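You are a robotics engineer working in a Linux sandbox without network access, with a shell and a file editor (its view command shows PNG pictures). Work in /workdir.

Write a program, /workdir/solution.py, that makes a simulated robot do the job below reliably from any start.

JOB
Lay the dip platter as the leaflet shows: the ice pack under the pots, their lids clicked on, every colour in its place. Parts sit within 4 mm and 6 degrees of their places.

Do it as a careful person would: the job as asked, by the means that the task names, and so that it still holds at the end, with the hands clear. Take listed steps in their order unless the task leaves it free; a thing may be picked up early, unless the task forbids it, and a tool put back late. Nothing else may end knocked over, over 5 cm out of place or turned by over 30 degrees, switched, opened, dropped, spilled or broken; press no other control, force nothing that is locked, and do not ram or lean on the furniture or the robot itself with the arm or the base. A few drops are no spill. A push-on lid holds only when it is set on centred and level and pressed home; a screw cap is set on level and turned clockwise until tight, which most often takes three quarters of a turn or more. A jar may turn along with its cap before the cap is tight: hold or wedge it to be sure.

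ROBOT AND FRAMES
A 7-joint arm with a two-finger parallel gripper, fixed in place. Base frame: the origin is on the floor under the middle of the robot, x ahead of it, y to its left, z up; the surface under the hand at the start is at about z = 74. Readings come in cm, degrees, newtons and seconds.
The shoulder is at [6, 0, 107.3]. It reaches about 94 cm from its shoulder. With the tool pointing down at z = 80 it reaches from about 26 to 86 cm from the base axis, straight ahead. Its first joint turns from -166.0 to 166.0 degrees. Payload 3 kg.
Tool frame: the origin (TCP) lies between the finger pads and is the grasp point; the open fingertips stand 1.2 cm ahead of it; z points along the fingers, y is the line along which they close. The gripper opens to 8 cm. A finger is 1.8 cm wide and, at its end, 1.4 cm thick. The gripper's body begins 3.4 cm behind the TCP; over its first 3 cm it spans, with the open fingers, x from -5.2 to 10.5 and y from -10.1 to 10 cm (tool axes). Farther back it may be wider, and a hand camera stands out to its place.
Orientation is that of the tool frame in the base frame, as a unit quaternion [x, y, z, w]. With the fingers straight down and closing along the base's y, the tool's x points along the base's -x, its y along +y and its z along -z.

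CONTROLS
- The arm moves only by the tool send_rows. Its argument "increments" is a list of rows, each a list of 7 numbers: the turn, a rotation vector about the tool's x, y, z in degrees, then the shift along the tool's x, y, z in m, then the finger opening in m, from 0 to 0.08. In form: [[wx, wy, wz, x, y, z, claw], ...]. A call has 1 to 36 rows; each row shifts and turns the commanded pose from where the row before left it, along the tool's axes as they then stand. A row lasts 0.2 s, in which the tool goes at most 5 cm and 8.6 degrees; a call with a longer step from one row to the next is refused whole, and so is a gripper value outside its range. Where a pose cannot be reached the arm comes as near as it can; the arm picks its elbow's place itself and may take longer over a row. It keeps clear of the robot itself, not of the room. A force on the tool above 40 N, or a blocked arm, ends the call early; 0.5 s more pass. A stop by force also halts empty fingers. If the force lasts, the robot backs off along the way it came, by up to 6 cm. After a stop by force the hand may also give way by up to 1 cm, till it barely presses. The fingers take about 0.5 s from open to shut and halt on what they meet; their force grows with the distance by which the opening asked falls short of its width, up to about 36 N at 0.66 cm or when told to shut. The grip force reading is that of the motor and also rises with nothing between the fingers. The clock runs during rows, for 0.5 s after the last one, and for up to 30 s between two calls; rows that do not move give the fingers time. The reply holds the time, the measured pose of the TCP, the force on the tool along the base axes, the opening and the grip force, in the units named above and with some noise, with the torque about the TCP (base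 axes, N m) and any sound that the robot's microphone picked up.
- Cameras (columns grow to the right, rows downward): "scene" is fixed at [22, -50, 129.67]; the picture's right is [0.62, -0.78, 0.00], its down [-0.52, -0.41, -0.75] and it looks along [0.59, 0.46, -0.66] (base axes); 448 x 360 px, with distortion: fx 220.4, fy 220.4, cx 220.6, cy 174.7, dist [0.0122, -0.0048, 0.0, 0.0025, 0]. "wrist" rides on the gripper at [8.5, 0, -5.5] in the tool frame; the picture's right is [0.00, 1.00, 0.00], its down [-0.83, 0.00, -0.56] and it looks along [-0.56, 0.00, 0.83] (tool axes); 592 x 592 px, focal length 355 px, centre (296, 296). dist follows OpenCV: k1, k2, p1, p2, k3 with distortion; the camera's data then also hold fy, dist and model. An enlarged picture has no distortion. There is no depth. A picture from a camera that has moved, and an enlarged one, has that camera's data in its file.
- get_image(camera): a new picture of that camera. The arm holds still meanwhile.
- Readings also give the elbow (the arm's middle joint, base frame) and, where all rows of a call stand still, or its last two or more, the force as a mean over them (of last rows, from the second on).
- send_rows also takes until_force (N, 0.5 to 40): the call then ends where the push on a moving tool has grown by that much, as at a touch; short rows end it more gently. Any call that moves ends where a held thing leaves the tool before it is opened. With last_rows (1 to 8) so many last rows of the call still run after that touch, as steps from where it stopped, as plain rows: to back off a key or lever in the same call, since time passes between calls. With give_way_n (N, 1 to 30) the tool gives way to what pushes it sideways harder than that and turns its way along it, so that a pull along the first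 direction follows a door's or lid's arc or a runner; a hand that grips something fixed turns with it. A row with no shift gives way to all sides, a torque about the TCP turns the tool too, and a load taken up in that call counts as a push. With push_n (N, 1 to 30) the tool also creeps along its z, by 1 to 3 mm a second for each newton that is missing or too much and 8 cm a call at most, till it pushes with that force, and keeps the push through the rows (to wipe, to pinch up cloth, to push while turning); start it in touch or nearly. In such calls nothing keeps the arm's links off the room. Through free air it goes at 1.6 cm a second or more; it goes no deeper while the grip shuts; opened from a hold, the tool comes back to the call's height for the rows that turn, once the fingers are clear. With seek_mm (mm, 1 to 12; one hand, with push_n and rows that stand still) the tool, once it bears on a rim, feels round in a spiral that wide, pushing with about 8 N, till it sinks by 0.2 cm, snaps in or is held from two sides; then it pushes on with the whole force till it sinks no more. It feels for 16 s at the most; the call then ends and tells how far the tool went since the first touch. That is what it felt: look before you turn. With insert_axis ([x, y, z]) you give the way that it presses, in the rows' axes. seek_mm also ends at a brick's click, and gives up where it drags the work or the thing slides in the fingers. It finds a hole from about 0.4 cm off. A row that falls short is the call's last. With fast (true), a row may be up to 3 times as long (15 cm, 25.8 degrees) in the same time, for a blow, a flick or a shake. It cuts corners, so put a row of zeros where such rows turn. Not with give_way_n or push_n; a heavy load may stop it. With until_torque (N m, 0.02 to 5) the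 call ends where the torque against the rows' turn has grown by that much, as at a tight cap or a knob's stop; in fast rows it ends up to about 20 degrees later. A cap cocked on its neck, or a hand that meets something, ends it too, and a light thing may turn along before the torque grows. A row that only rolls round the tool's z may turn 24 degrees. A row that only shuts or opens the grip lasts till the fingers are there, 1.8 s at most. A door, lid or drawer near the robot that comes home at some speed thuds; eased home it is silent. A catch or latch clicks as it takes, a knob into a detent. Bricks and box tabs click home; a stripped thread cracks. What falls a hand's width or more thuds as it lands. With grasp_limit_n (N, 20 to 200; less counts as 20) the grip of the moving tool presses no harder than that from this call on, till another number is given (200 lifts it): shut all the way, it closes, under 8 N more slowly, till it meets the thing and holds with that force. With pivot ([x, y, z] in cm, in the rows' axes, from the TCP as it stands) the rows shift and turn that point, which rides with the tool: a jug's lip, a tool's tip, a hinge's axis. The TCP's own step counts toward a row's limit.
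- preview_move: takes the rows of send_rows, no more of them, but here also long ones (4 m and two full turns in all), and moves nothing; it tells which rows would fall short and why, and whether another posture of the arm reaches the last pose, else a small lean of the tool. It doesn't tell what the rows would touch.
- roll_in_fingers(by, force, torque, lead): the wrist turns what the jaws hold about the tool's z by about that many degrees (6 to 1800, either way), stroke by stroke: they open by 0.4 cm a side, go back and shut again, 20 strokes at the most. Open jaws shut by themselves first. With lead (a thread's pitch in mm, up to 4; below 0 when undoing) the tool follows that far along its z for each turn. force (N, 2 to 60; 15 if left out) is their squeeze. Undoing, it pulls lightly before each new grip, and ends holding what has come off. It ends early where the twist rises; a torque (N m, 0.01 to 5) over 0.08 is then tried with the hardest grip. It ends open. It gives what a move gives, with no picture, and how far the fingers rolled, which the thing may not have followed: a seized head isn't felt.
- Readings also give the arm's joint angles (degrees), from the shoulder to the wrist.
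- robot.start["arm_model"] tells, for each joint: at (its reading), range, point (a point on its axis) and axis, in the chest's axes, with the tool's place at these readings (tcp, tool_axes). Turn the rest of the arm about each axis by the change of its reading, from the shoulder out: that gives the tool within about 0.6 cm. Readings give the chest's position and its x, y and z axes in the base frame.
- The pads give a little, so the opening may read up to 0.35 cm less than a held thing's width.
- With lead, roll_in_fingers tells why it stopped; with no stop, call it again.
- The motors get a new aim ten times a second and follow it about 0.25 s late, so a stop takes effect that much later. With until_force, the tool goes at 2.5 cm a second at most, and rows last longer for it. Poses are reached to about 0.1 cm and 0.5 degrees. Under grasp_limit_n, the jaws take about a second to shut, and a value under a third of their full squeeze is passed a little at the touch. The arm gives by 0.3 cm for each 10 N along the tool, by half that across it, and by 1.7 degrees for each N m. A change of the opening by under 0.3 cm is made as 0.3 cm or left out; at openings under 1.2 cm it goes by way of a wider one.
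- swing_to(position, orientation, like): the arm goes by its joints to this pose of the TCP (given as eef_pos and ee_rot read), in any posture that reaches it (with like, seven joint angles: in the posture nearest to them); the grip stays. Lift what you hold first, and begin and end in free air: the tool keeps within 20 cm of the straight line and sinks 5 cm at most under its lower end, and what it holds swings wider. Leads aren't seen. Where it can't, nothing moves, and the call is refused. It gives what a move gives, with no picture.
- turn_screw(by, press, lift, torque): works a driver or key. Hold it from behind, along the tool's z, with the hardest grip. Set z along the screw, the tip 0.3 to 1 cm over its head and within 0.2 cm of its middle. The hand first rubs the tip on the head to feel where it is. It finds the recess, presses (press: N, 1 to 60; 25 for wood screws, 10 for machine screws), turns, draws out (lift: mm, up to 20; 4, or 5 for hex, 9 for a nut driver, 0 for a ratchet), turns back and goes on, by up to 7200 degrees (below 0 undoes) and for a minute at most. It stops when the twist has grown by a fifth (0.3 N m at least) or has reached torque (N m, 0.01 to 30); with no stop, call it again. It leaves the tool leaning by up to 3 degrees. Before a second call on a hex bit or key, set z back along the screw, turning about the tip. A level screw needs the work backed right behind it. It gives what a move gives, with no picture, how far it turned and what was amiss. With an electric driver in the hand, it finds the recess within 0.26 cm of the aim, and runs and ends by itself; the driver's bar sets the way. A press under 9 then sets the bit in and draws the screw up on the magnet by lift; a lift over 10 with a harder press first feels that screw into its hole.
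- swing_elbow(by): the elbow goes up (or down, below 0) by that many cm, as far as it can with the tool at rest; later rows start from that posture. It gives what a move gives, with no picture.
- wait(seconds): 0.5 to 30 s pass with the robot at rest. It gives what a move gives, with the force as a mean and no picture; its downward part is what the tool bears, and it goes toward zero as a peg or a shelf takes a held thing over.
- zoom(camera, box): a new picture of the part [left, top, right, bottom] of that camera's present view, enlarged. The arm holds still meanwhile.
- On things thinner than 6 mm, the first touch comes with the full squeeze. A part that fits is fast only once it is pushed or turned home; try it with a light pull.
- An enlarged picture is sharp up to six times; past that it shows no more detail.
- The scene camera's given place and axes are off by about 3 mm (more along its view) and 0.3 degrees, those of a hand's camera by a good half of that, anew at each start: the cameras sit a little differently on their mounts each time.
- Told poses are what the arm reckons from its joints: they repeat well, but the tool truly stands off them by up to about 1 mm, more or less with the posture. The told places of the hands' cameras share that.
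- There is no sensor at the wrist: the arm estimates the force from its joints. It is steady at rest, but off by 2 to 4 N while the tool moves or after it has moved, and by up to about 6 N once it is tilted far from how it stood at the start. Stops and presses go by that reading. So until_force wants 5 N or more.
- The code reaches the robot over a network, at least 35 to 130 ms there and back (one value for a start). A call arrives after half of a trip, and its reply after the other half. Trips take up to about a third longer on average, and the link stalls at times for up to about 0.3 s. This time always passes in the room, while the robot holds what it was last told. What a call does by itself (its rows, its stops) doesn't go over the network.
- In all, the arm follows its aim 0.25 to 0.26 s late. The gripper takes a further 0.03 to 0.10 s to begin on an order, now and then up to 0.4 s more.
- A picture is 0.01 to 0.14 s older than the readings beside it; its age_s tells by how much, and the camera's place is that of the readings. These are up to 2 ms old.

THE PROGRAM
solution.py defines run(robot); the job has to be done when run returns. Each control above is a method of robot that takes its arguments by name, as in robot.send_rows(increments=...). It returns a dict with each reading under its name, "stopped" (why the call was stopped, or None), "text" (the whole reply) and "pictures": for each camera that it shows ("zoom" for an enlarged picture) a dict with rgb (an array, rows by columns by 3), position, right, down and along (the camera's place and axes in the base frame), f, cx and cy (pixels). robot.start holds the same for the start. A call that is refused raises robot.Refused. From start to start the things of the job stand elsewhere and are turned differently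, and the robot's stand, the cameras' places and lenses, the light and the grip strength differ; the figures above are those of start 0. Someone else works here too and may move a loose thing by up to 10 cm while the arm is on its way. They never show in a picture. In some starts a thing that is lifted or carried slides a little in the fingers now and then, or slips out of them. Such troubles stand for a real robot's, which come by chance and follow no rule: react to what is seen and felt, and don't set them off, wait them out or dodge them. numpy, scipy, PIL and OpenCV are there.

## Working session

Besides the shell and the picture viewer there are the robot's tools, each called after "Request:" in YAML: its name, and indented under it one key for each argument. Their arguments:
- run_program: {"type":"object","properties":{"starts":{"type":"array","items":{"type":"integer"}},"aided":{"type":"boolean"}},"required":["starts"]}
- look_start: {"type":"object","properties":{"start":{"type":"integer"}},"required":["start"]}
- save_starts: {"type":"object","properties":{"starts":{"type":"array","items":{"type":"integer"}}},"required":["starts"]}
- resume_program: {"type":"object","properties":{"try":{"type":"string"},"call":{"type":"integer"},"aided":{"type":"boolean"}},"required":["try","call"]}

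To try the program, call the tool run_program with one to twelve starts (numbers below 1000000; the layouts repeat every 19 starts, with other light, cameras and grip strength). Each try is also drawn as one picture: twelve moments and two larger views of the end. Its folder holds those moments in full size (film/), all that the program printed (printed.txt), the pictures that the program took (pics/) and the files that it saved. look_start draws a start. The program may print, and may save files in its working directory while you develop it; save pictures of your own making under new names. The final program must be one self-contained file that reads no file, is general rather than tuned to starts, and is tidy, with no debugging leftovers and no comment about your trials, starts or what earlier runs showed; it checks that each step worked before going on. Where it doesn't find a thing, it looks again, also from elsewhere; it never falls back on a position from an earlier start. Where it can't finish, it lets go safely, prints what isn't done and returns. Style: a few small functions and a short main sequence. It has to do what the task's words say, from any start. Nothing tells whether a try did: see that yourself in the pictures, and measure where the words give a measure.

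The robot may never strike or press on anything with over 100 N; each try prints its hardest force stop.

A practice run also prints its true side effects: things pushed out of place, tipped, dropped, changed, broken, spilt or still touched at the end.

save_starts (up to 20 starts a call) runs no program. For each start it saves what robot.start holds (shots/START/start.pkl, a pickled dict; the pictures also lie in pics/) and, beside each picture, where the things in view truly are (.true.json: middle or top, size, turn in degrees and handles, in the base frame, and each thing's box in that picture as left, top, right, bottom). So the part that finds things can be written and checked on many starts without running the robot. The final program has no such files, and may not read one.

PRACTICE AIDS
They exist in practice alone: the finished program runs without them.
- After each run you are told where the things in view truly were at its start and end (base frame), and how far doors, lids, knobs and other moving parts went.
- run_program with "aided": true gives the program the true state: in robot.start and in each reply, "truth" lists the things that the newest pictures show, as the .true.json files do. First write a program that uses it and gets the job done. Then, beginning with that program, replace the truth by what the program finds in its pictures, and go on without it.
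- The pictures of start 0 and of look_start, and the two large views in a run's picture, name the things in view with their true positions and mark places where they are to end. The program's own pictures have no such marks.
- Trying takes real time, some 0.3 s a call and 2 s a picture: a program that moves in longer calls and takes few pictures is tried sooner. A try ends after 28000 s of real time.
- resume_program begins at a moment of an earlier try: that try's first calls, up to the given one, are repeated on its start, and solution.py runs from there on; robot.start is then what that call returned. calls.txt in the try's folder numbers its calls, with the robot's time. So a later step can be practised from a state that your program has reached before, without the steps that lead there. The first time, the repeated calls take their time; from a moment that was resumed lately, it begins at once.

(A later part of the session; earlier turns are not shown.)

View /workdir/runs/016_start0/film.png

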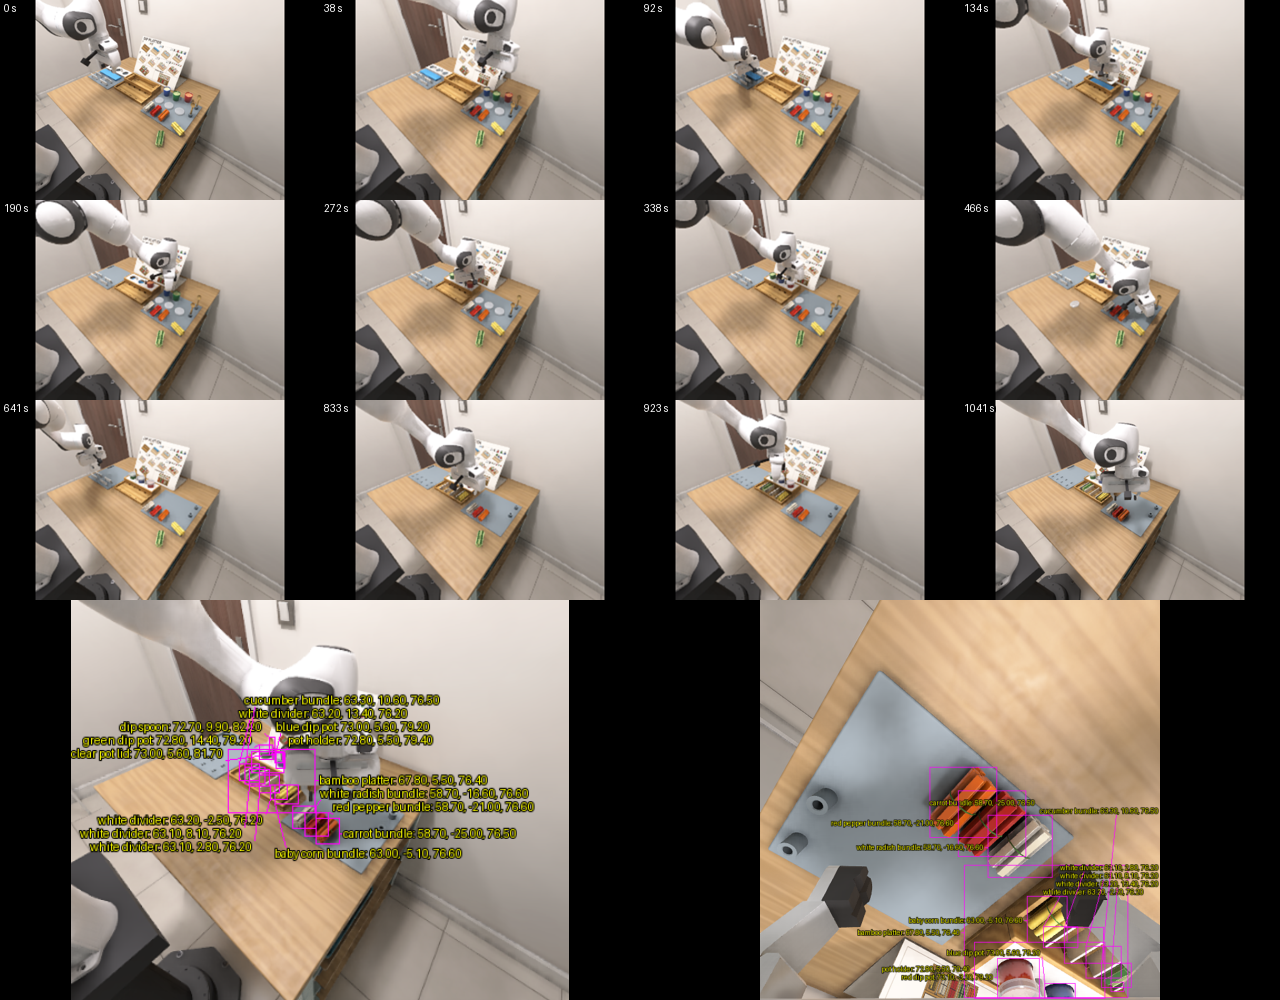

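```bash
cd /workdir && ls && wc -l src/*.py hooks.py && cat src/00_head.py src/10_geometry.py src/20_models.py src/25_things.py
```

```text
build.sh
c_finger.py
c_holder.py
c_plat.py
c_right.py
calib1.py
collect.py
dev.py
ex1.py
ex2.py
ex3.py
ex4.py
ex5.py
exlib.py
hooks.py
lib0.py
logs.py
mont.py
off.py
pics
runs
shots
solution.py
src
start0
t_acc.py
t_base.py
t_close.py
t_col.py
t_edge.py
t_fing.py
t_leaf.py
t_parts.py
t_plan.py
t_reach.py
t_ring.py
t_surv.py
view
   10 src/00_head.py
  148 src/10_geometry.py
  127 src/20_models.py
   60 src/25_things.py
  185 src/30_vision.py
  135 src/40_world.py
  127 src/50_arm.py
   94 src/60_survey.py
   90 src/70_plan.py
  178 src/80_job.py
   63 hooks.py
 1217 total
"""Lays the dip platter in the order and the colours that its leaflet shows."""
from copy import copy
from dataclasses import dataclass, field
from functools import cached_property, lru_cache
from itertools import permutations, product

import cv2
import numpy as np
from numpy.linalg import inv, norm
from scipy.spatial.transform import Rotation


# ---------------------------------------------------------------- poses (4 x 4, cm, degrees)

EX, EY, EZ = np.eye(3)
DOWN = np.diag([-1.0, 1.0, -1.0])


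def pose(place=(0, 0, 0), axes=np.eye(3)):
    return np.block([[axes, np.reshape(place, (3, 1))], [np.zeros(3), 1.0]])


def turn(vector):
    return Rotation.from_rotvec(np.radians(vector)).as_matrix()


def flat(x=0.0, y=0.0, z=0.0, yaw=0.0):
    return pose((x, y, z), turn(yaw * EZ))


def carry(m, points):
    return np.asarray(points, float) @ m[:3, :3].T + m[:3, 3]


def shifted(m, by):
    return pose(m[:3, 3] + by, m[:3, :3])


def nudged(m, step):
    """The pose shifted by step[:3] and turned about its origin by the rotation vector step[3:]."""
    return pose(m[:3, 3] + step[:3], turn(step[3:]) @ m[:3, :3])


def between(a, b):
    """The step that nudges pose a to pose b."""
    return np.append(b[:3, 3] - a[:3, 3], np.degrees(Rotation.from_matrix(b[:3, :3] @ a[:3, :3].T).as_rotvec()))


def gap(a, b):
    """How far two poses are apart, in cm and in degrees."""
    return norm(between(a, b).reshape(2, 3), axis=1)


def yaw_of(m):
    return np.degrees(np.arctan2(m[1, 0] - m[0, 1], m[0, 0] + m[1, 1]))


def unit(v):
    return v / np.maximum(norm(v, axis=-1, keepdims=True), 1e-9)


def dot(a, b):
    return np.einsum("...i,...i", a, b)


def circle(count, start=0.0):
    angles = np.radians(start + np.arange(count) * 360 / count)
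    return np.column_stack([np.cos(angles), np.sin(angles), 0 * angles])


def grid(a, b, counts):
    return np.stack(np.meshgrid(*map(np.linspace, a, b, counts)), -1).reshape(-1, 3)


def shell(a, b, spacing):
    """Points all over the faces of a block."""
    counts = (np.abs(np.subtract(b, a)) / spacing + 2).astype(int)
    return np.vstack([grid(a, b, np.where(axis, 2, counts)) for axis in np.eye(3)])


# ---------------------------------------------------------------- wire models

class Shape:
    """A thing's edges and colours as they show in a picture, and the solids that it fills."""

    def __init__(self, grain=0.2):
        self.grain = grain
        self.edges = np.zeros((0, 14))        # point, way, two face normals, rounding, shows as a crease
        self.skin = np.zeros((0, 7))          # point, normal, colour
        self.surface = np.zeros((0, 3))
        self.boxes, self.drums = [], []

    def _add(self, points, ways, face_a, face_b, rounding=0.0, crease=True):
        columns = np.broadcast_arrays(points, ways, face_a, face_b)
        self.edges = np.vstack([self.edges, np.hstack([*columns, np.tile([rounding, crease], (len(points), 1))])])
        return self

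    def line(self, a, b, face_a=EZ, face_b=EZ, rounding=0.0, spacing=0.5, crease=True):
        way = np.subtract(b, a)
        count = max(2, int(norm(way) / spacing + 0.4))
        points = a + np.outer((np.arange(count) + 1) / (count + 1), way)
        return self._add(points - rounding * (face_a + face_b), unit(way), face_a, face_b, rounding, crease)

    def ring(self, centre, radius, up=1, out=1):
        radial = circle(max(16, int(14 * radius)))
        return self._add(centre + radius * radial, np.cross(EZ, radial), up * EZ, out * radial)

    def box(self, a, b, edges="", rounding=0.0, spacing=0.5):
        """A block between two corners; edges names those that show: t(op), u(pright), b(ottom)."""
        low, high = np.minimum(a, b), np.maximum(a, b)
        self.boxes.append((low + 0.3 * rounding, high - 0.3 * rounding))
        self.surface = np.vstack([self.surface, shell(low, high, self.grain)])
        for (way, u, v), s, t in product([(EX, EY, EZ), (EY, EX, EZ), (EZ, EX, EY)], (-1, 1), (-1, 1)):
            if ("u" if way[2] else "t" if t > 0 else "b") in edges:
                start = np.where(s * u + t * v > 0, high, low)
                self.line(start, start + way * (high - low), s * u, t * v, rounding, spacing)
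        return self

    def drum(self, x, y, low, high, radius, shows=True):
        self.drums.append((x, y, low, high, radius))
        out, arc, z = shell((0, 0, low), (radius, 2 * np.pi * radius, high), self.grain).T
        self.surface = np.vstack([self.surface, np.c_[x + out * np.cos(arc / radius), y + out * np.sin(arc / radius), z]])
        for u, v in product((-EX, EX), (-EY, EY)) if shows else ():
            corner = (x, y, 0) + radius * (u + v)
            self.line(corner + low * EZ, corner + high * EZ, u, v, radius, 0.35, crease=False)
        return self

    def paint(self, colour, points, normals=(0, 0, 0)):
        columns = np.broadcast_arrays(points, normals)
        self.skin = np.vstack([self.skin, np.hstack([*columns, np.full((len(points), 1), list(COLOURS).index(colour))])])
        return self

    def outline(self, eye, chosen=slice(None)):
        """Points on the edges as seen from eye (or from many), the edges' ways, and which of them show."""
        points, ways, face_a, face_b, rounding, crease = np.hsplit(self.edges[chosen], [3, 6, 9, 12, 13])
        sight = eye[..., None, :] - points
        see_a, see_b = dot(sight, face_a) > 0, dot(sight, face_b) > 0
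        across = np.cross(ways, sight)
        near = np.minimum(rounding / norm(across, axis=-1, keepdims=True), 1)
        across = unit(across)
        tangent = across * np.sign(dot(across, face_a + face_b))[..., None] * np.sqrt(1 - near ** 2)
        bulge = np.where((see_a & see_b)[..., None], unit(face_a + face_b), tangent + near * np.cross(across, ways))
        return points + rounding * bulge, ways, (see_a ^ see_b) | (see_a & (crease[:, 0] > 0))

    def hides(self, eye, points, margin):
        """Which points lie behind the solids, grown by margin."""
        sight = eye - points + 1e-9
        hidden = np.zeros(len(points), bool)
        for low, high in self.boxes:
            a, b = (low - margin - points) / sight, (high + margin - points) / sight
            hidden |= np.maximum(np.minimum(a, b).max(1), 0) < np.minimum(np.maximum(a, b).min(1), 1)
        for x, y, low, high, radius in self.drums:
            a, b = (low - margin - points[:, 2]) / sight[:, 2], (high + margin - points[:, 2]) / sight[:, 2]
            first, last = np.maximum(np.minimum(a, b), 0), np.minimum(np.maximum(a, b), 1)
            off, way = points[:, :2] - (x, y), sight[:, :2]
            nearest = np.clip(-dot(off, way) / dot(way, way), first, last)
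            hidden |= (first < last) & (norm(off + nearest[:, None] * way, axis=1) < radius + margin)
        return hidden


# ---------------------------------------------------------------- what the things look like

COLOURS = {  # hue, how far off it may be, least and most saturation, least brightness
    "slate": (205, 180, 0.0, 0.22, 60), "wood": (34, 9, 0.28, 0.8, 50), "white": (0, 180, 0.0, 0.16, 165),
    "clear": (0, 180, 0.0, 0.25, 165), "sky": (202, 12, 0.33, 1.0, 150), "blue": (226, 17, 0.22, 1.0, 30),
    "green": (138, 22, 0.22, 1.0, 30), "red": (1, 11, 0.4, 1.0, 50), "cream": (48, 22, 0.07, 0.32, 170),
    "herb": (73, 14, 0.17, 0.45, 120), "salmon": (22, 8, 0.38, 0.68, 150), "orange": (22, 7, 0.66, 1.0, 90),
    "lime": (92, 28, 0.22, 0.75, 60), "ivory": (42, 38, 0.03, 0.27, 95), "yellow": (50, 8, 0.4, 1.0, 130),
}
BOARD_GREY = np.array([136, 141, 145])
SLOTS = 5.28 * (np.arange(4) - 1.5)
SOCKETS, RACKS = [(0.5, -42), (8, -42)], list(product((-11.6, -7.6), (24, 37)))      # stands on the boards
DRAWING, DRAWING_SCALE = np.array([4.7, -10.15, 0]), 0.35       # the view from above on the leaflet


@lru_cache(None)
def fingers_shape(opening):
    """The fingers, in the tool's frame."""
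    shape = Shape(0.3)
    steps = [(0, 1.47, 1.2, 0.1), (0, 1.62, 0.1, -0.5), (0.7, 2.05, -0.5, -1.3), (0.9, 2.4, -1.3, -1.9), (0.9, 2.75, -1.9, -3.4)]
    for side, (inner, outer, a, b) in product((-1, 1), steps):
        shape.box((-0.92, side * (opening / 2 + inner), a), (0.92, side * (opening / 2 + outer), b))
    return shape


@lru_cache(None)
def palm_shape():
    """The gripper's body, the camera and the wrist, in the tool's frame."""
    shape = Shape(0.8).box((-2.3, -10.1, -3.4), (2.3, 10.1, -10)).drum(0, 0, -22, -9, 5.5, False)
    return shape.box((0, -2, -4.7), (10.9, 2, -9)).box((-5.2, -3.2, -5), (0, 3.2, -9))


def finger_edges(opening):
    shape = Shape()
    pad_top, pad_far, pad_inner, pad_tip = (0.88, 0.92, -0.53), (-0.9, 0.82, -0.515), (-0.96, 0.02, -0.45), (0.75, 0.97, 1.09)
    tip, heel, bend = (0.755, 1.447, 1.07), (0.70, 1.635, -0.435), (0.95, 2.54, -2.17)
    lines = [(pad_top, pad_far), (pad_far, pad_inner), (pad_top, pad_tip), (tip, heel), (heel, bend),
             (pad_far, (-0.85, 1.53, -1.9)), (tip, (0.75, 0.2, 1.09))]
    for side, ends in product((-1, 1), lines):
        a, b = (np.add(ends, (0, opening / 2, 0)) * (1, side, 1))
        shape.line(a, b, EX, EX, spacing=0.15)
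    return shape


def boards_shape():
    shape = Shape()
    for side in (-1, 1):
        a, b = np.array([(-13.9, 16.63 * side, 0), (11.8, 44.33 * side, 0.8)])
        shape.box(a, b, "t", spacing=1.2).paint("slate", grid(a + (1, side, 0.8), b - (1, side, 0), (4, 3, 1)))
    for x, y in SOCKETS:
        shape.drum(x, y, 0.8, 3.0, 1.1, False)
    return shape.paint("wood", grid((-16.5, -42, 0), (-16.5, 42, 0), (1, 10, 1))).paint("wood", grid((-8, -12, 0), (8, 12, 0), (3, 2, 1)))


def leaflet_shape():
    """The sheet: x runs up it, z stands out of it."""
    shape = Shape().box((0, -21.3, -0.2), (30.1, 21.3, 0), "t", spacing=1.2)
    corners = DRAWING + DRAWING_SCALE * np.array([(-10, -14, 0), (-10, 14, 0), (10, 14, 0), (10, -14, 0)])
    for a, b in zip(corners, np.roll(corners, 1, 0)):
        shape.line(a, b)
    return shape.paint("white", grid((0.5, -20, 0), (29, 20, 0), (2, 8, 1))).paint("white", grid((3, -2, 0), (7, 2, 0), (2, 2, 1)))


def platter_shape():
    shape = Shape().box((-10, -14, 0), (10, 14, 0.75)).paint("wood", grid((-9.6, -13.6, 2), (9.6, 13.6, 2), (2, 6, 1)))
    for x, high in (-10, 2.4), (0, 4.8), (9.2, 4.8):
        shape.box((x, -14, 0), (x + 0.8, 14, high), "t", 0.1)
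    for side in (-1, 1):
        shape.box((-9.2, 13.2 * side, 0), (0, 14 * side, 2.4), "t", 0.1).box((0.8, 13.2 * side, 0), (9.2, 14 * side, 4.8), "t", 0.1)
        shape.box((0.8, 11.3 * side, 0), (9.2, 13.2 * side, 3.95)).line((0.8, 11.3 * side, 4), (9.2, 11.3 * side, 4), EZ, -side * EY, 0.1)
        for x in 0.8, 8.1:
            shape.box((x, 7 * side, 0), (x + 1.1, 11.3 * side, 1.6), "t", 0.05)
        for x, y in product((-9.2, -0.6), SLOTS):
            shape.box((x, y + 0.38 * side, 0.8), (x + 0.6, y + 0.62 * side, 2.4), "t", spacing=0.25)
    return shape


def ice_shape():
    return Shape().box((-2.77, -10.97, 0), (2.77, 10.97, 1.77), "tub", 0.3).paint("sky", grid((-2, -10, 0.9), (2, 10, 0.9), (2, 8, 1)))


def holder_shape():
    shape = Shape().box((-4.05, -13.05, 0), (4.05, 13.05, 0.45), "t").paint("white", grid((-3.3, -12, 0.4), (3.3, 12, 0.4), (2, 8, 1)))
    for y in -8.8, 0, 8.8:
        shape.ring((0, y, 0.45), 2.53, out=-1)
    for y in -4.4, 4.4:
        shape.drum(0, y, 0.45, 2.8, 0.9).ring((0, y, 2.8), 0.9)
    return shape


def pot_shape(colour, dip):
    shape = Shape().drum(0, 0, 0, 5.15, 2.38).ring(5.12 * EZ, 2.38).ring(5.12 * EZ, 2.13, out=-1).ring(0.08 * EZ, 2.36, up=-1)
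    return shape.paint(colour, 2.3 * circle(12) + 3.8 * EZ, circle(12)).paint(dip, 0.9 * circle(5) + 4.6 * EZ, EZ)


def lid_shape():
    shape = Shape().drum(0, 0, 0, 1.35, 2.74).ring(1.3 * EZ, 2.74).ring(0.93 * EZ, 2.74).ring(0.1 * EZ, 2.73, up=-1)
    return shape.paint("clear", 2 * circle(10) + EZ)


def spoon_shape():
    shape = Shape().drum(0, 0, 0, 7.6, 0.44).paint("wood", grid((0, 0, 3), (0, 0, 10.5), (1, 1, 10)))
    rim = circle(20)[:, [2, 0, 1]] * (1, 1.2, 1.8) + (-0.3, 0, 9.4)
    for a, b in zip(rim, np.roll(rim, 1, 0)):
        shape.line(a, b, -EX, unit(np.cross(b - a, -EX)))
    return shape.box((-0.2, -0.8, 8.1), (0.35, 0.8, 10.7))


def divider_shape():
    shape = Shape().box((-0.2, -4.45, 0), (0.2, 4.45, 2.8), "tub", 0.04)
    for end, (z, face) in product((-EY, EY), [(0, -EZ), (2.8, EZ)]):
        shape.line(4.45 * end + (-0.12, 0, z), 4.45 * end + (0.12, 0, z), end, face, 0.04, 0.04)
    return shape.paint("white", grid((0, -4.2, 1.8), (0, 4.2, 2.7), (1, 6, 2)))


def bundle_shape(colour):
    shape = Shape().box((-3.5, -1.7, 1.25), (3.5, 1.7, 2.2), rounding=0.2).box((-3.5, -1.15, 0.3), (3.5, 1.15, 3.15))
    faces = circle(12)[:, [2, 0, 1]]
    corners = 1.76 * circle(12, 15)[:, [2, 0, 1]] + 1.72 * EZ
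    for k, corner in enumerate(corners):
        shape.line(corner - 3.5 * EX, corner + 3.5 * EX, faces[k], faces[(k + 1) % 12], spacing=0.9)
        shape.line(corners[k - 1], corner, faces[k], faces[k])
        for end in (-EX, EX) if k % 2 == 0 else ():
            shape.line(corners[k - 1] + 3.5 * end, corner + 3.5 * end, faces[k], end)
    return shape.paint(colour, grid((-2.9, -0.9, 1.72), (2.9, 0.9, 1.72), (6, 2, 1)))


# ---------------------------------------------------------------- how the things lie and are held

HALF_TURNS, ALL_TURNS = [flat(), flat(yaw=180)], [flat(yaw=yaw) for yaw in range(0, 360, 15)]


@dataclass(eq=False)
class Kind:
    grips: tuple = ()         # a point between the pads, the line they close along, its width, its drawback
    twins: tuple = (flat(),)  # the turns that leave it as it was
    rests: tuple = (flat(),)  # how it can lie on level ground
    seats: tuple = ()         # where the boards have a stand for it
    wobble: float = 0.0       # how far it may lean where it is found, in degrees
    entry: float = 1.0        # how deep it goes into its place
    drop: float = 0.0         # how far it has to slide in by itself, where the fingers can't follow


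@dataclass(eq=False)
class Thing:
    name: str
    shape: Shape
    pose: np.ndarray = None
    kind: Kind = Kind()
    base: "Thing" = None      # what it belongs in or on,
    place: np.ndarray = None  # and where
    riders: list = field(default_factory=list)

    @property
    def goal(self):
        return self.base.pose @ self.place

    def move_to(self, at):
        for rider in self.riders:
            rider.move_to(at @ inv(self.pose) @ rider.pose)
        self.pose = at


def make_parts():
    """The parts by their sort; their places are given by the leaflet."""
    ice = Kind([((0, 0, z), EX, 5.55, z) for z in (0.8, 1.0)], HALF_TURNS, drop=4.0)
    holder = Kind([((0, 4.4, z), way, 1.8, z) for z in (1.4, 1.9) for way in circle(12)[:6]], HALF_TURNS, entry=0.9)
    pot = Kind([((0, 0, z), EX, 4.8, z) for z in (3.8, 4.4)], ALL_TURNS, [flat(), pose(2.4 * EZ, turn(90 * EY))], wobble=8, entry=1.9)
    lid = Kind([((0, 0, z), EX, 5.5, 4 * z) for z in (0.75, 1.0, 1.25)], ALL_TURNS, wobble=4)
    spoon = Kind([((0, 0, 8.9), EX, 0.7, 0)], rests=[flat(), pose(0.45 * EZ, turn(90 * EY))], entry=4.3,
                 seats=[flat(x, y, 0.8) for x, y in SOCKETS])
    divider = Kind([((0, 0, z), EX, 0.4, 2 * z) for z in (1.9, 2.3)], HALF_TURNS, [flat(), pose(0.2 * EZ, turn(90 * EY))], entry=1.7,
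                   seats=[flat(x, y, 0.8) for x, y in RACKS])
    bundle = Kind([((0, 0, z), EY, 3.4, 4 * z) for z in (1.8, 2.1)], HALF_TURNS, wobble=3, drop=2.3)
    vegetables = {"carrot": "orange", "cucumber": "lime", "pepper": "red", "radish": "ivory", "corn": "yellow"}
    dips = {"green": "herb", "blue": "cream", "red": "salmon"}
    return {
        "ice": [Thing("ice pack", ice_shape(), kind=ice)],
        "holder": [Thing("pot holder", holder_shape(), kind=holder)],
        "pots": [Thing(f"{colour} pot", pot_shape(colour, dip), kind=pot) for colour, dip in dips.items()],
        "lids": [Thing("lid", lid_shape(), kind=lid) for _ in range(3)],
        "spoons": [Thing("spoon", spoon_shape(), kind=spoon) for _ in range(2)],
        "dividers": [Thing("divider", divider_shape(), kind=divider) for _ in range(4)],
        "bundles": [Thing(f"{name} bundle", bundle_shape(colour), kind=bundle) for name, colour in vegetables.items()],
    }
```

```bash
cd /workdir && cat src/30_vision.py src/40_world.py
```

```text
# ---------------------------------------------------------------- pictures

RANDOM = np.random.default_rng(0)


def camera_of(picture):
    return pose(picture["position"], np.column_stack([picture[key] for key in ("right", "down", "along")]))


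class View:
    """A picture of the hand's camera, with the camera's pose and the hand that shows in it."""

    def __init__(self, picture, camera, tool, opening, gain=1):
        self.rgb = cv2.GaussianBlur(picture["rgb"] * np.float32(gain), (0, 0), 0.8)
        self.focal, self.centre = picture["f"], np.array([picture["cx"], picture["cy"]]) - 0.5
        self.camera, self.hand = camera, Thing("hand", fingers_shape(round(opening, 1)), tool)

    def project(self, points):
        local = carry(inv(self.camera), points)
        return self.centre + self.focal * local[..., :2] / np.maximum(local[..., 2:], 0.01)

    def read(self, image, pixels):
        """The image's values at these pixels; zero outside it."""
        u, v = np.moveaxis(np.clip(pixels + 0.5, 0, np.array(image.shape[1::-1]) - 1).astype(int), -1, 0)
        return image[v, u]

    def hidden(self, points, things, margin=0.12):
        hidden = np.zeros(len(points), bool)
        for thing in things:
            back = inv(thing.pose)
            hidden |= thing.shape.hides(carry(back, self.camera[:3, 3]), carry(back, points), margin)
        return hidden

    def without(self, things):
        """The same view with these things blanked out."""
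        free = self.free.astype(np.uint8)
        for thing in things:
            points = carry(thing.pose, thing.shape.surface[::7])
            points = points[carry(inv(self.camera), points)[:, 2] > 2]
            if len(points):
                cv2.fillConvexPoly(free, cv2.convexHull(self.project(points).astype(np.int32)), 0)
        view = copy(self)
        view.free, view.grain, view.colours = free > 0, self.grain, self.colours
        return view

    @cached_property
    def free(self):
        """Where the picture shows something other than the fingers."""
        size = self.rgb.shape[1::-1]
        pixels = grid((0, 0, 1), (size[0], size[1], 1), (148, 148, 1))
        far = carry(self.camera, 30 * (pixels - (*self.centre, 0)) / (self.focal, self.focal, 1))
        free = np.pad(~self.hidden(far, [self.hand]).reshape(148, 148)[1:-1, 1:-1], 1)
        return cv2.resize(free.astype(np.uint8), size, interpolation=cv2.INTER_NEAREST) > 0

    @cached_property
    def grain(self):
        """The way of the edges around each pixel, as a complex number of twice its angle."""
        slope = (cv2.Sobel(self.rgb, -1, 0, 1) - 1j * cv2.Sobel(self.rgb, -1, 1, 0)) / 8
        square = (slope ** 2).sum(2)
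        real, imaginary, power = (cv2.GaussianBlur(part, (0, 0), 2.0) for part in (square.real, square.imag, (abs(slope) ** 2).sum(2)))
        return (real + 1j * imaginary) / (power + 15)

    @cached_property
    def colours(self):
        """For each pixel and each of COLOURS, whether the pixel has it."""
        hue, saturation, value = np.split(cv2.cvtColor(self.rgb, cv2.COLOR_RGB2HSV), 3, axis=2)
        middle, wide, least, most, dark = np.array(list(COLOURS.values()), np.float32).T
        return (abs((hue - middle + 180) % 360 - 180) <= wide) & (least <= saturation) & (saturation <= most) & (value >= dark)


def colour_share(shape, poses, views):
    """For each pose, the share of the shape's skin that shows in its own colour."""
    points, normals, colour = np.hsplit(shape.skin, [3, 6])
    good, seen = 0, 0.2 * len(points)
    for view in views:
        eyes = np.einsum("ni,nij->nj", view.camera[:3, 3] - poses[:, :3, 3], poses[:, :3, :3])
        pixels = view.project(points @ poses[:, :3, :3].transpose(0, 2, 1) + poses[:, None, :3, 3])
        shows = view.read(view.free, pixels) & (eyes @ normals.T >= dot(points, normals))
        matches = view.read(view.colours, pixels)[:, np.arange(len(points)), colour[:, 0].astype(int)]
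        good, seen = good + (shows & matches).sum(1), seen + shows.sum(1)
    return good / seen


def edge_share(shape, poses, views):
    """For each pose, how well the pictures' edges run along the shape's."""
    chosen = np.linspace(0, len(shape.edges) - 1, 110).astype(int)
    good, seen = 0, 15
    for view in views:
        eyes = np.einsum("ni,nij->nj", view.camera[:3, 3] - poses[:, :3, 3], poses[:, :3, :3])
        points, ways, shows = shape.outline(eyes, chosen)
        pixels, ahead = (view.project(p @ poses[:, :3, :3].transpose(0, 2, 1) + poses[:, None, :3, 3]) for p in (points, points + 0.05 * ways))
        shows &= view.read(view.free, pixels)
        way = unit(ahead - pixels) @ (1, -1j)
        good, seen = good + (shows * (view.read(view.grain, pixels) * way ** 2).real).sum(1), seen + shows.sum(1)
    return good / seen


def scatter(poses, spread, count):
    """So many poses strewn around the given ones."""
    poses = np.array(poses)[np.arange(count) % len(poses)]
    steps = RANDOM.normal(size=(count, 6)) * spread
    poses[:, :3, 3] += steps[:, :3]
    poses[:, :3, :3] = turn(steps[:, 3:]) @ poses[:, :3, :3]
    return poses


def likely_poses(shape, guesses, views, spread):
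    """Climbs from the best of many guessed poses to the few that suit the pictures best."""
    def merit(poses):
        return colour_share(shape, poses, views) * (0.3 + edge_share(shape, poses, views))

    shares = np.concatenate([colour_share(shape, part, views) for part in np.array_split(guesses, len(guesses) // 5000 + 1)])
    poses = guesses[np.argsort(-shares)[:3000]]
    merits = merit(poses)
    for keep, scale in (200, 1.0), (120, 0.8), (80, 0.6), (60, 0.4), (50, 0.3), (40, 0.2):
        best = np.argsort(-merits)[:keep]
        tried = np.concatenate([poses[best], scatter(poses[best], scale * spread, 9 * keep)])
        merits = merit(tried).reshape(10, keep)
        poses, merits = tried[merits.argmax(0) * keep + np.arange(keep)], merits.max(0)
    distinct = []
    for at in poses[np.argsort(-merits)]:
        if all(norm(at[:3, 3] - other[:3, 3]) > 0.8 for other in distinct):
            distinct.append(at)
    return distinct[:5]


def edge_marks(view, thing, others, frame, reach):
    """For the thing's edge points in view: how a step in frame moves them across the edge (pixels),
    and the offsets and strengths of the nearby edges in the picture."""
    eye = carry(inv(thing.pose), view.camera[:3, 3])
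    points, ways, shows = thing.shape.outline(eye)
    shows &= ~thing.shape.hides(eye, points, -0.05)
    points, ways = carry(thing.pose, points[shows]), ways[shows] @ thing.pose[:3, :3].T
    pixels = view.project(points)
    shows = (abs(pixels / view.rgb.shape[1::-1] - 0.5) < 0.49).all(1) & ~view.hidden(points, others)
    points, ways, pixels = points[shows], ways[shows], pixels[shows]
    if not len(points):
        return np.zeros((0, 14))
    along = unit(view.project(points + 0.01 * ways) - pixels)
    across = along[:, ::-1] * (1, -1)
    by_shift = np.column_stack([dot(view.project(points + 0.01 * axis) - pixels, across) / 0.01 for axis in frame[:3, :3].T])
    by_turn = np.radians(np.cross(carry(inv(frame), points), by_shift))
    span = min(reach * norm(by_shift, axis=1).mean(), 40) + 3
    offsets = np.arange(-span, span, 0.34)
    strip = (pixels[:, None] + offsets[:, None] * across[:, None]).astype(np.float32)
    profile = sum(cv2.remap(view.rgb, strip + np.float32(k * along[:, None]), None, cv2.INTER_CUBIC, borderMode=cv2.BORDER_REPLICATE) for k in (-2, 0, 2)) / 3
    slope = norm(profile[:, 4:] - profile[:, :-4], axis=2)
    peaks = slope[:, 1:-1] * (slope[:, 1:-1] >= slope[:, 2:]) * (slope[:, 1:-1] > slope[:, :-2])
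    strongest = np.argsort(-peaks, axis=1)[:, :4]
    strength = np.take_along_axis(peaks, strongest, 1) ** 2
    return np.hstack([by_shift, by_turn, offsets[3:-3][strongest], strength / (strength + 60)])


def best_step(marks, spread, so_far, starts, widest):
    """The step that lays most edge points on edges of the picture, and the share that then lie on one."""
    moves, offsets, strengths = np.hsplit(marks, [6, 10])
    steps = RANDOM.normal(size=(starts, 6)) * spread * np.linspace(0, 1, starts)[:, None]
    for width in np.geomspace(widest, 1.0, 9):
        miss = offsets - (steps @ moves.T)[..., None]
        near = strengths * np.exp(-0.5 * (miss / width) ** 2)
        total = near.sum(2) + 0.1
        stiffness = (moves.T * (1 - 0.1 / total)[:, None]) @ moves + np.diag((2 * width / spread) ** 2)
        pull = ((near * miss).sum(2) / total) @ moves - (steps + so_far) * (2 * width / spread) ** 2
        steps += np.linalg.solve(stiffness, pull[..., None])[..., 0]
    best = np.argmax(np.log(total).sum(1) - 2 * (((steps + so_far) / spread) ** 2).sum(1))
    return steps[best], near[best].max(1).sum() / (len(marks) + 8)


def fit(thing, views, others, spread, frame=None):
    """The thing's pose near the present one that suits the pictures' edges best, and how well.
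    spread is how far it may be off, in the axes of frame."""
    frame = pose(thing.pose[:3, 3]) if frame is None else frame
    spread, total = np.array(spread, float), np.zeros(6)
    moved = Thing(thing.name, thing.shape, thing.pose)
    reach = 2.5 * spread[:3].max() + 4 * np.radians(spread[3:].max())
    for scale, starts, widest in (1, 120, 4.0), (0.25, 1, 2.0), (0.1, 1, 1.2):
        marks = np.vstack([edge_marks(view, moved, others + [view.hand] * (thing.name != "fingers"), frame, scale * reach) for view in views])
        if len(marks) < 8:
            return thing.pose, 0.0
        step, share = best_step(marks, spread, total, starts, widest)
        total += step
        moved.pose = frame @ nudged(pose(), total) @ inv(frame) @ thing.pose
    return moved.pose, share


# ---------------------------------------------------------------- what is known of the table

class Relief:
    """How high the things stand, as maps in which they are grown sideways by each of MARGINS."""
    MARGINS, CELL = (0, 0.1, 0.3, 0.6, 1.4), 0.1
    CORNER, SIZE = np.array([-50, -65]), np.array([900, 1300])

    def __init__(self, station, things):
        self.back = inv(station)
        points = carry(self.back, np.vstack([carry(thing.pose, thing.shape.surface) for thing in things]))
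        heights = np.zeros(self.SIZE, np.float32)
        np.maximum.at(heights, self.cells(points), points[:, 2].astype(np.float32))
        heights = cv2.morphologyEx(heights, cv2.MORPH_CLOSE, np.ones((3, 3)))
        brushes = [cv2.getStructuringElement(cv2.MORPH_ELLIPSE, (round(2 * margin / self.CELL) + 1,) * 2) for margin in self.MARGINS]
        self.maps = np.dstack([cv2.dilate(heights, brush) for brush in brushes])

    def cells(self, points):
        return tuple(np.moveaxis(np.clip((points[..., :2] - self.CORNER) / self.CELL + 0.5, 0, self.SIZE - 1).astype(int), -1, 0))

    def height(self, points):
        return self.maps[self.cells(carry(self.back, points))]

    def rise(self, poses, points):
        """How far each pose must rise for its points to clear everything, for each margin."""
        poses = (self.back @ poses).astype(np.float32)
        points = np.float32(points) @ poses[:, :3, :3].transpose(0, 2, 1) + poses[:, None, :3, 3]
        return (self.maps[self.cells(points)] - points[..., 2:]).max(1)


def strewn(station, low, high, count, rest=flat()):
    """Guessed poses all over a region of the table."""
    poses = np.tile(rest, (count, 1, 1))
    poses[:, :3, :3] = turn(np.outer(RANDOM.uniform(0, 360, count), EZ)) @ poses[:, :3, :3]
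    poses[:, :2, 3] += RANDOM.uniform(low, high, (count, 2))
    return station @ poses


def judged(thing, at, views, others, spread):
    """The fitted pose near at, and how surely the thing is there."""
    at, share = fit(Thing(thing.name, thing.shape, at), views, others, spread)
    return at, share * min(1, 0.5 + colour_share(thing.shape, at[None], views)[0])


def best_pose(thing, guesses, views, others):
    """The pose near any of the guesses that suits the pictures best, and how surely."""
    wobble = thing.kind.wobble
    found = [(None, 0)]
    for at in likely_poses(thing.shape, guesses, views, np.array([1, 1, 0.4, wobble, wobble, 6])):
        found.append(judged(thing, at, views, others, (0.6, 0.6, 0.3, 0.3 + wobble, 0.3 + wobble, 3)))
    return max(found, key=lambda pair: pair[1])


class Table:
    """The things on the table, where they were last seen."""
    SURE = 0.36

    def __init__(self):
        self.boards, self.platter = Thing("boards", boards_shape()), Thing("platter", platter_shape())
        self.leaflet, self.parts = Thing("leaflet", leaflet_shape()), make_parts()
        self.things = [self.boards, self.platter, self.leaflet, *sum(self.parts.values(), [])]

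    def others(self, *without):
        return [thing for thing in self.things if thing.pose is not None and thing not in without]

    def relief(self, *without):
        return Relief(self.boards.pose, self.others(*without))

    def floor_under(self, points):
        """The height of the table or the board there."""
        return self.boards.pose[2, 3] + np.minimum(self.ground.height(points)[..., 0], 0.8)

    @cached_property
    def ground(self):
        return Relief(self.boards.pose, [self.boards])

    def guesses(self, thing):
        """Lots of guessed poses, in batches from the likeliest kind on."""
        station = self.boards.pose
        if thing is self.platter:
            yield scatter([station], (5, 5, 0, 0, 0, 12), 5000)
        elif thing is self.leaflet:
            yield scatter([station @ pose((15, 0, 0.1), turn(-60 * EY))], (4, 7, 0, 0, 0, 10), 5000)
        else:
            if thing.kind.seats:
                yield scatter([station @ seat for seat in thing.kind.seats], (0.3, 0.3, 0, 1, 1, 5), 1500)
            for rest in thing.kind.rests:
                poses = strewn(station, (-39, -49), (22, 49), 100000, rest)
                poses[:, 2, 3] += self.relief(thing).height(poses[:, :3, 3])[:, 1]
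                yield poses

    def search(self, thing, views):
        """Looks for the thing all over these views."""
        others = self.others(thing, *thing.riders)
        blanked = [view.without([other for other in others if other not in (self.boards, self.platter)]) for view in views]
        for guesses in self.guesses(thing):
            at, sure = best_pose(thing, guesses, blanked, others)
            if sure > self.SURE + 0.08:
                self.settle(thing, at, views)
                return True
        return False

    def confirm(self, thing, views, spread=0.35):
        """Whether the thing is about where it was; refines its pose."""
        tilt = 1 + thing.kind.wobble / 2
        at, sure = judged(thing, thing.pose, views, self.others(thing), (spread, spread, spread, tilt, tilt, 8 * spread))
        if sure > self.SURE:
            self.settle(thing, at, views)
        return sure > self.SURE

    def settle(self, thing, at, views):
        """Takes the thing to lie level on what is under it, unless the pictures speak against that."""
        centre, others = thing.shape.surface.mean(0), self.others(thing)
        middle = pose(carry(at, centre))
        sight = views[-1].camera[:3, 3] - middle[:3, 3]
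        points = carry(at, thing.shape.surface[::5])
        options = [(shifted(at, sight / sight[2] * max(0, (self.floor_under(points) - points[:, 2]).max())), thing.kind.wobble / 3 + 0.1, 0)]
        rest = max(thing.kind.rests, key=lambda rest: at[2, :3] @ rest[2, :3])
        tilt = np.degrees(np.cross(at[:3, :3] @ rest[2, :3], EZ))
        level = nudged(middle, np.r_[0, 0, 0, tilt]) @ inv(middle) @ at
        for floor in [self.floor_under(middle[:3, 3])] + ([thing.goal[2, 3]] if thing.base else []):
            sink = floor + rest[2, 3] - level[2, 3]
            if norm(tilt) < 14 and abs(sink) < 1.3:
                options.append((shifted(level, sight / sight[2] * sink), 0.01, 0.12))
        fitted = [(*judged(thing, start, views, others, (0.2, 0.2, 0.01 + lean / 20, lean, lean, 1.5)), bonus) for start, lean, bonus in options]
        thing.move_to(max(fitted, key=lambda option: option[1] + option[2])[0])

    def refresh(self, views):
        """Brings the poses of all the things that these views should show up to date."""
        for thing in self.others(self.boards):
            middle = carry(thing.pose, thing.shape.surface.mean(0))[None]
            pixels = [view.project(middle)[0] for view in views]
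            if any(view.read(view.free, pixel) and abs(pixel - view.centre).max() < 230 for view, pixel in zip(views, pixels)):
                self.confirm(thing, views) or thing.name == "ice pack" or self.search(thing, views)
```

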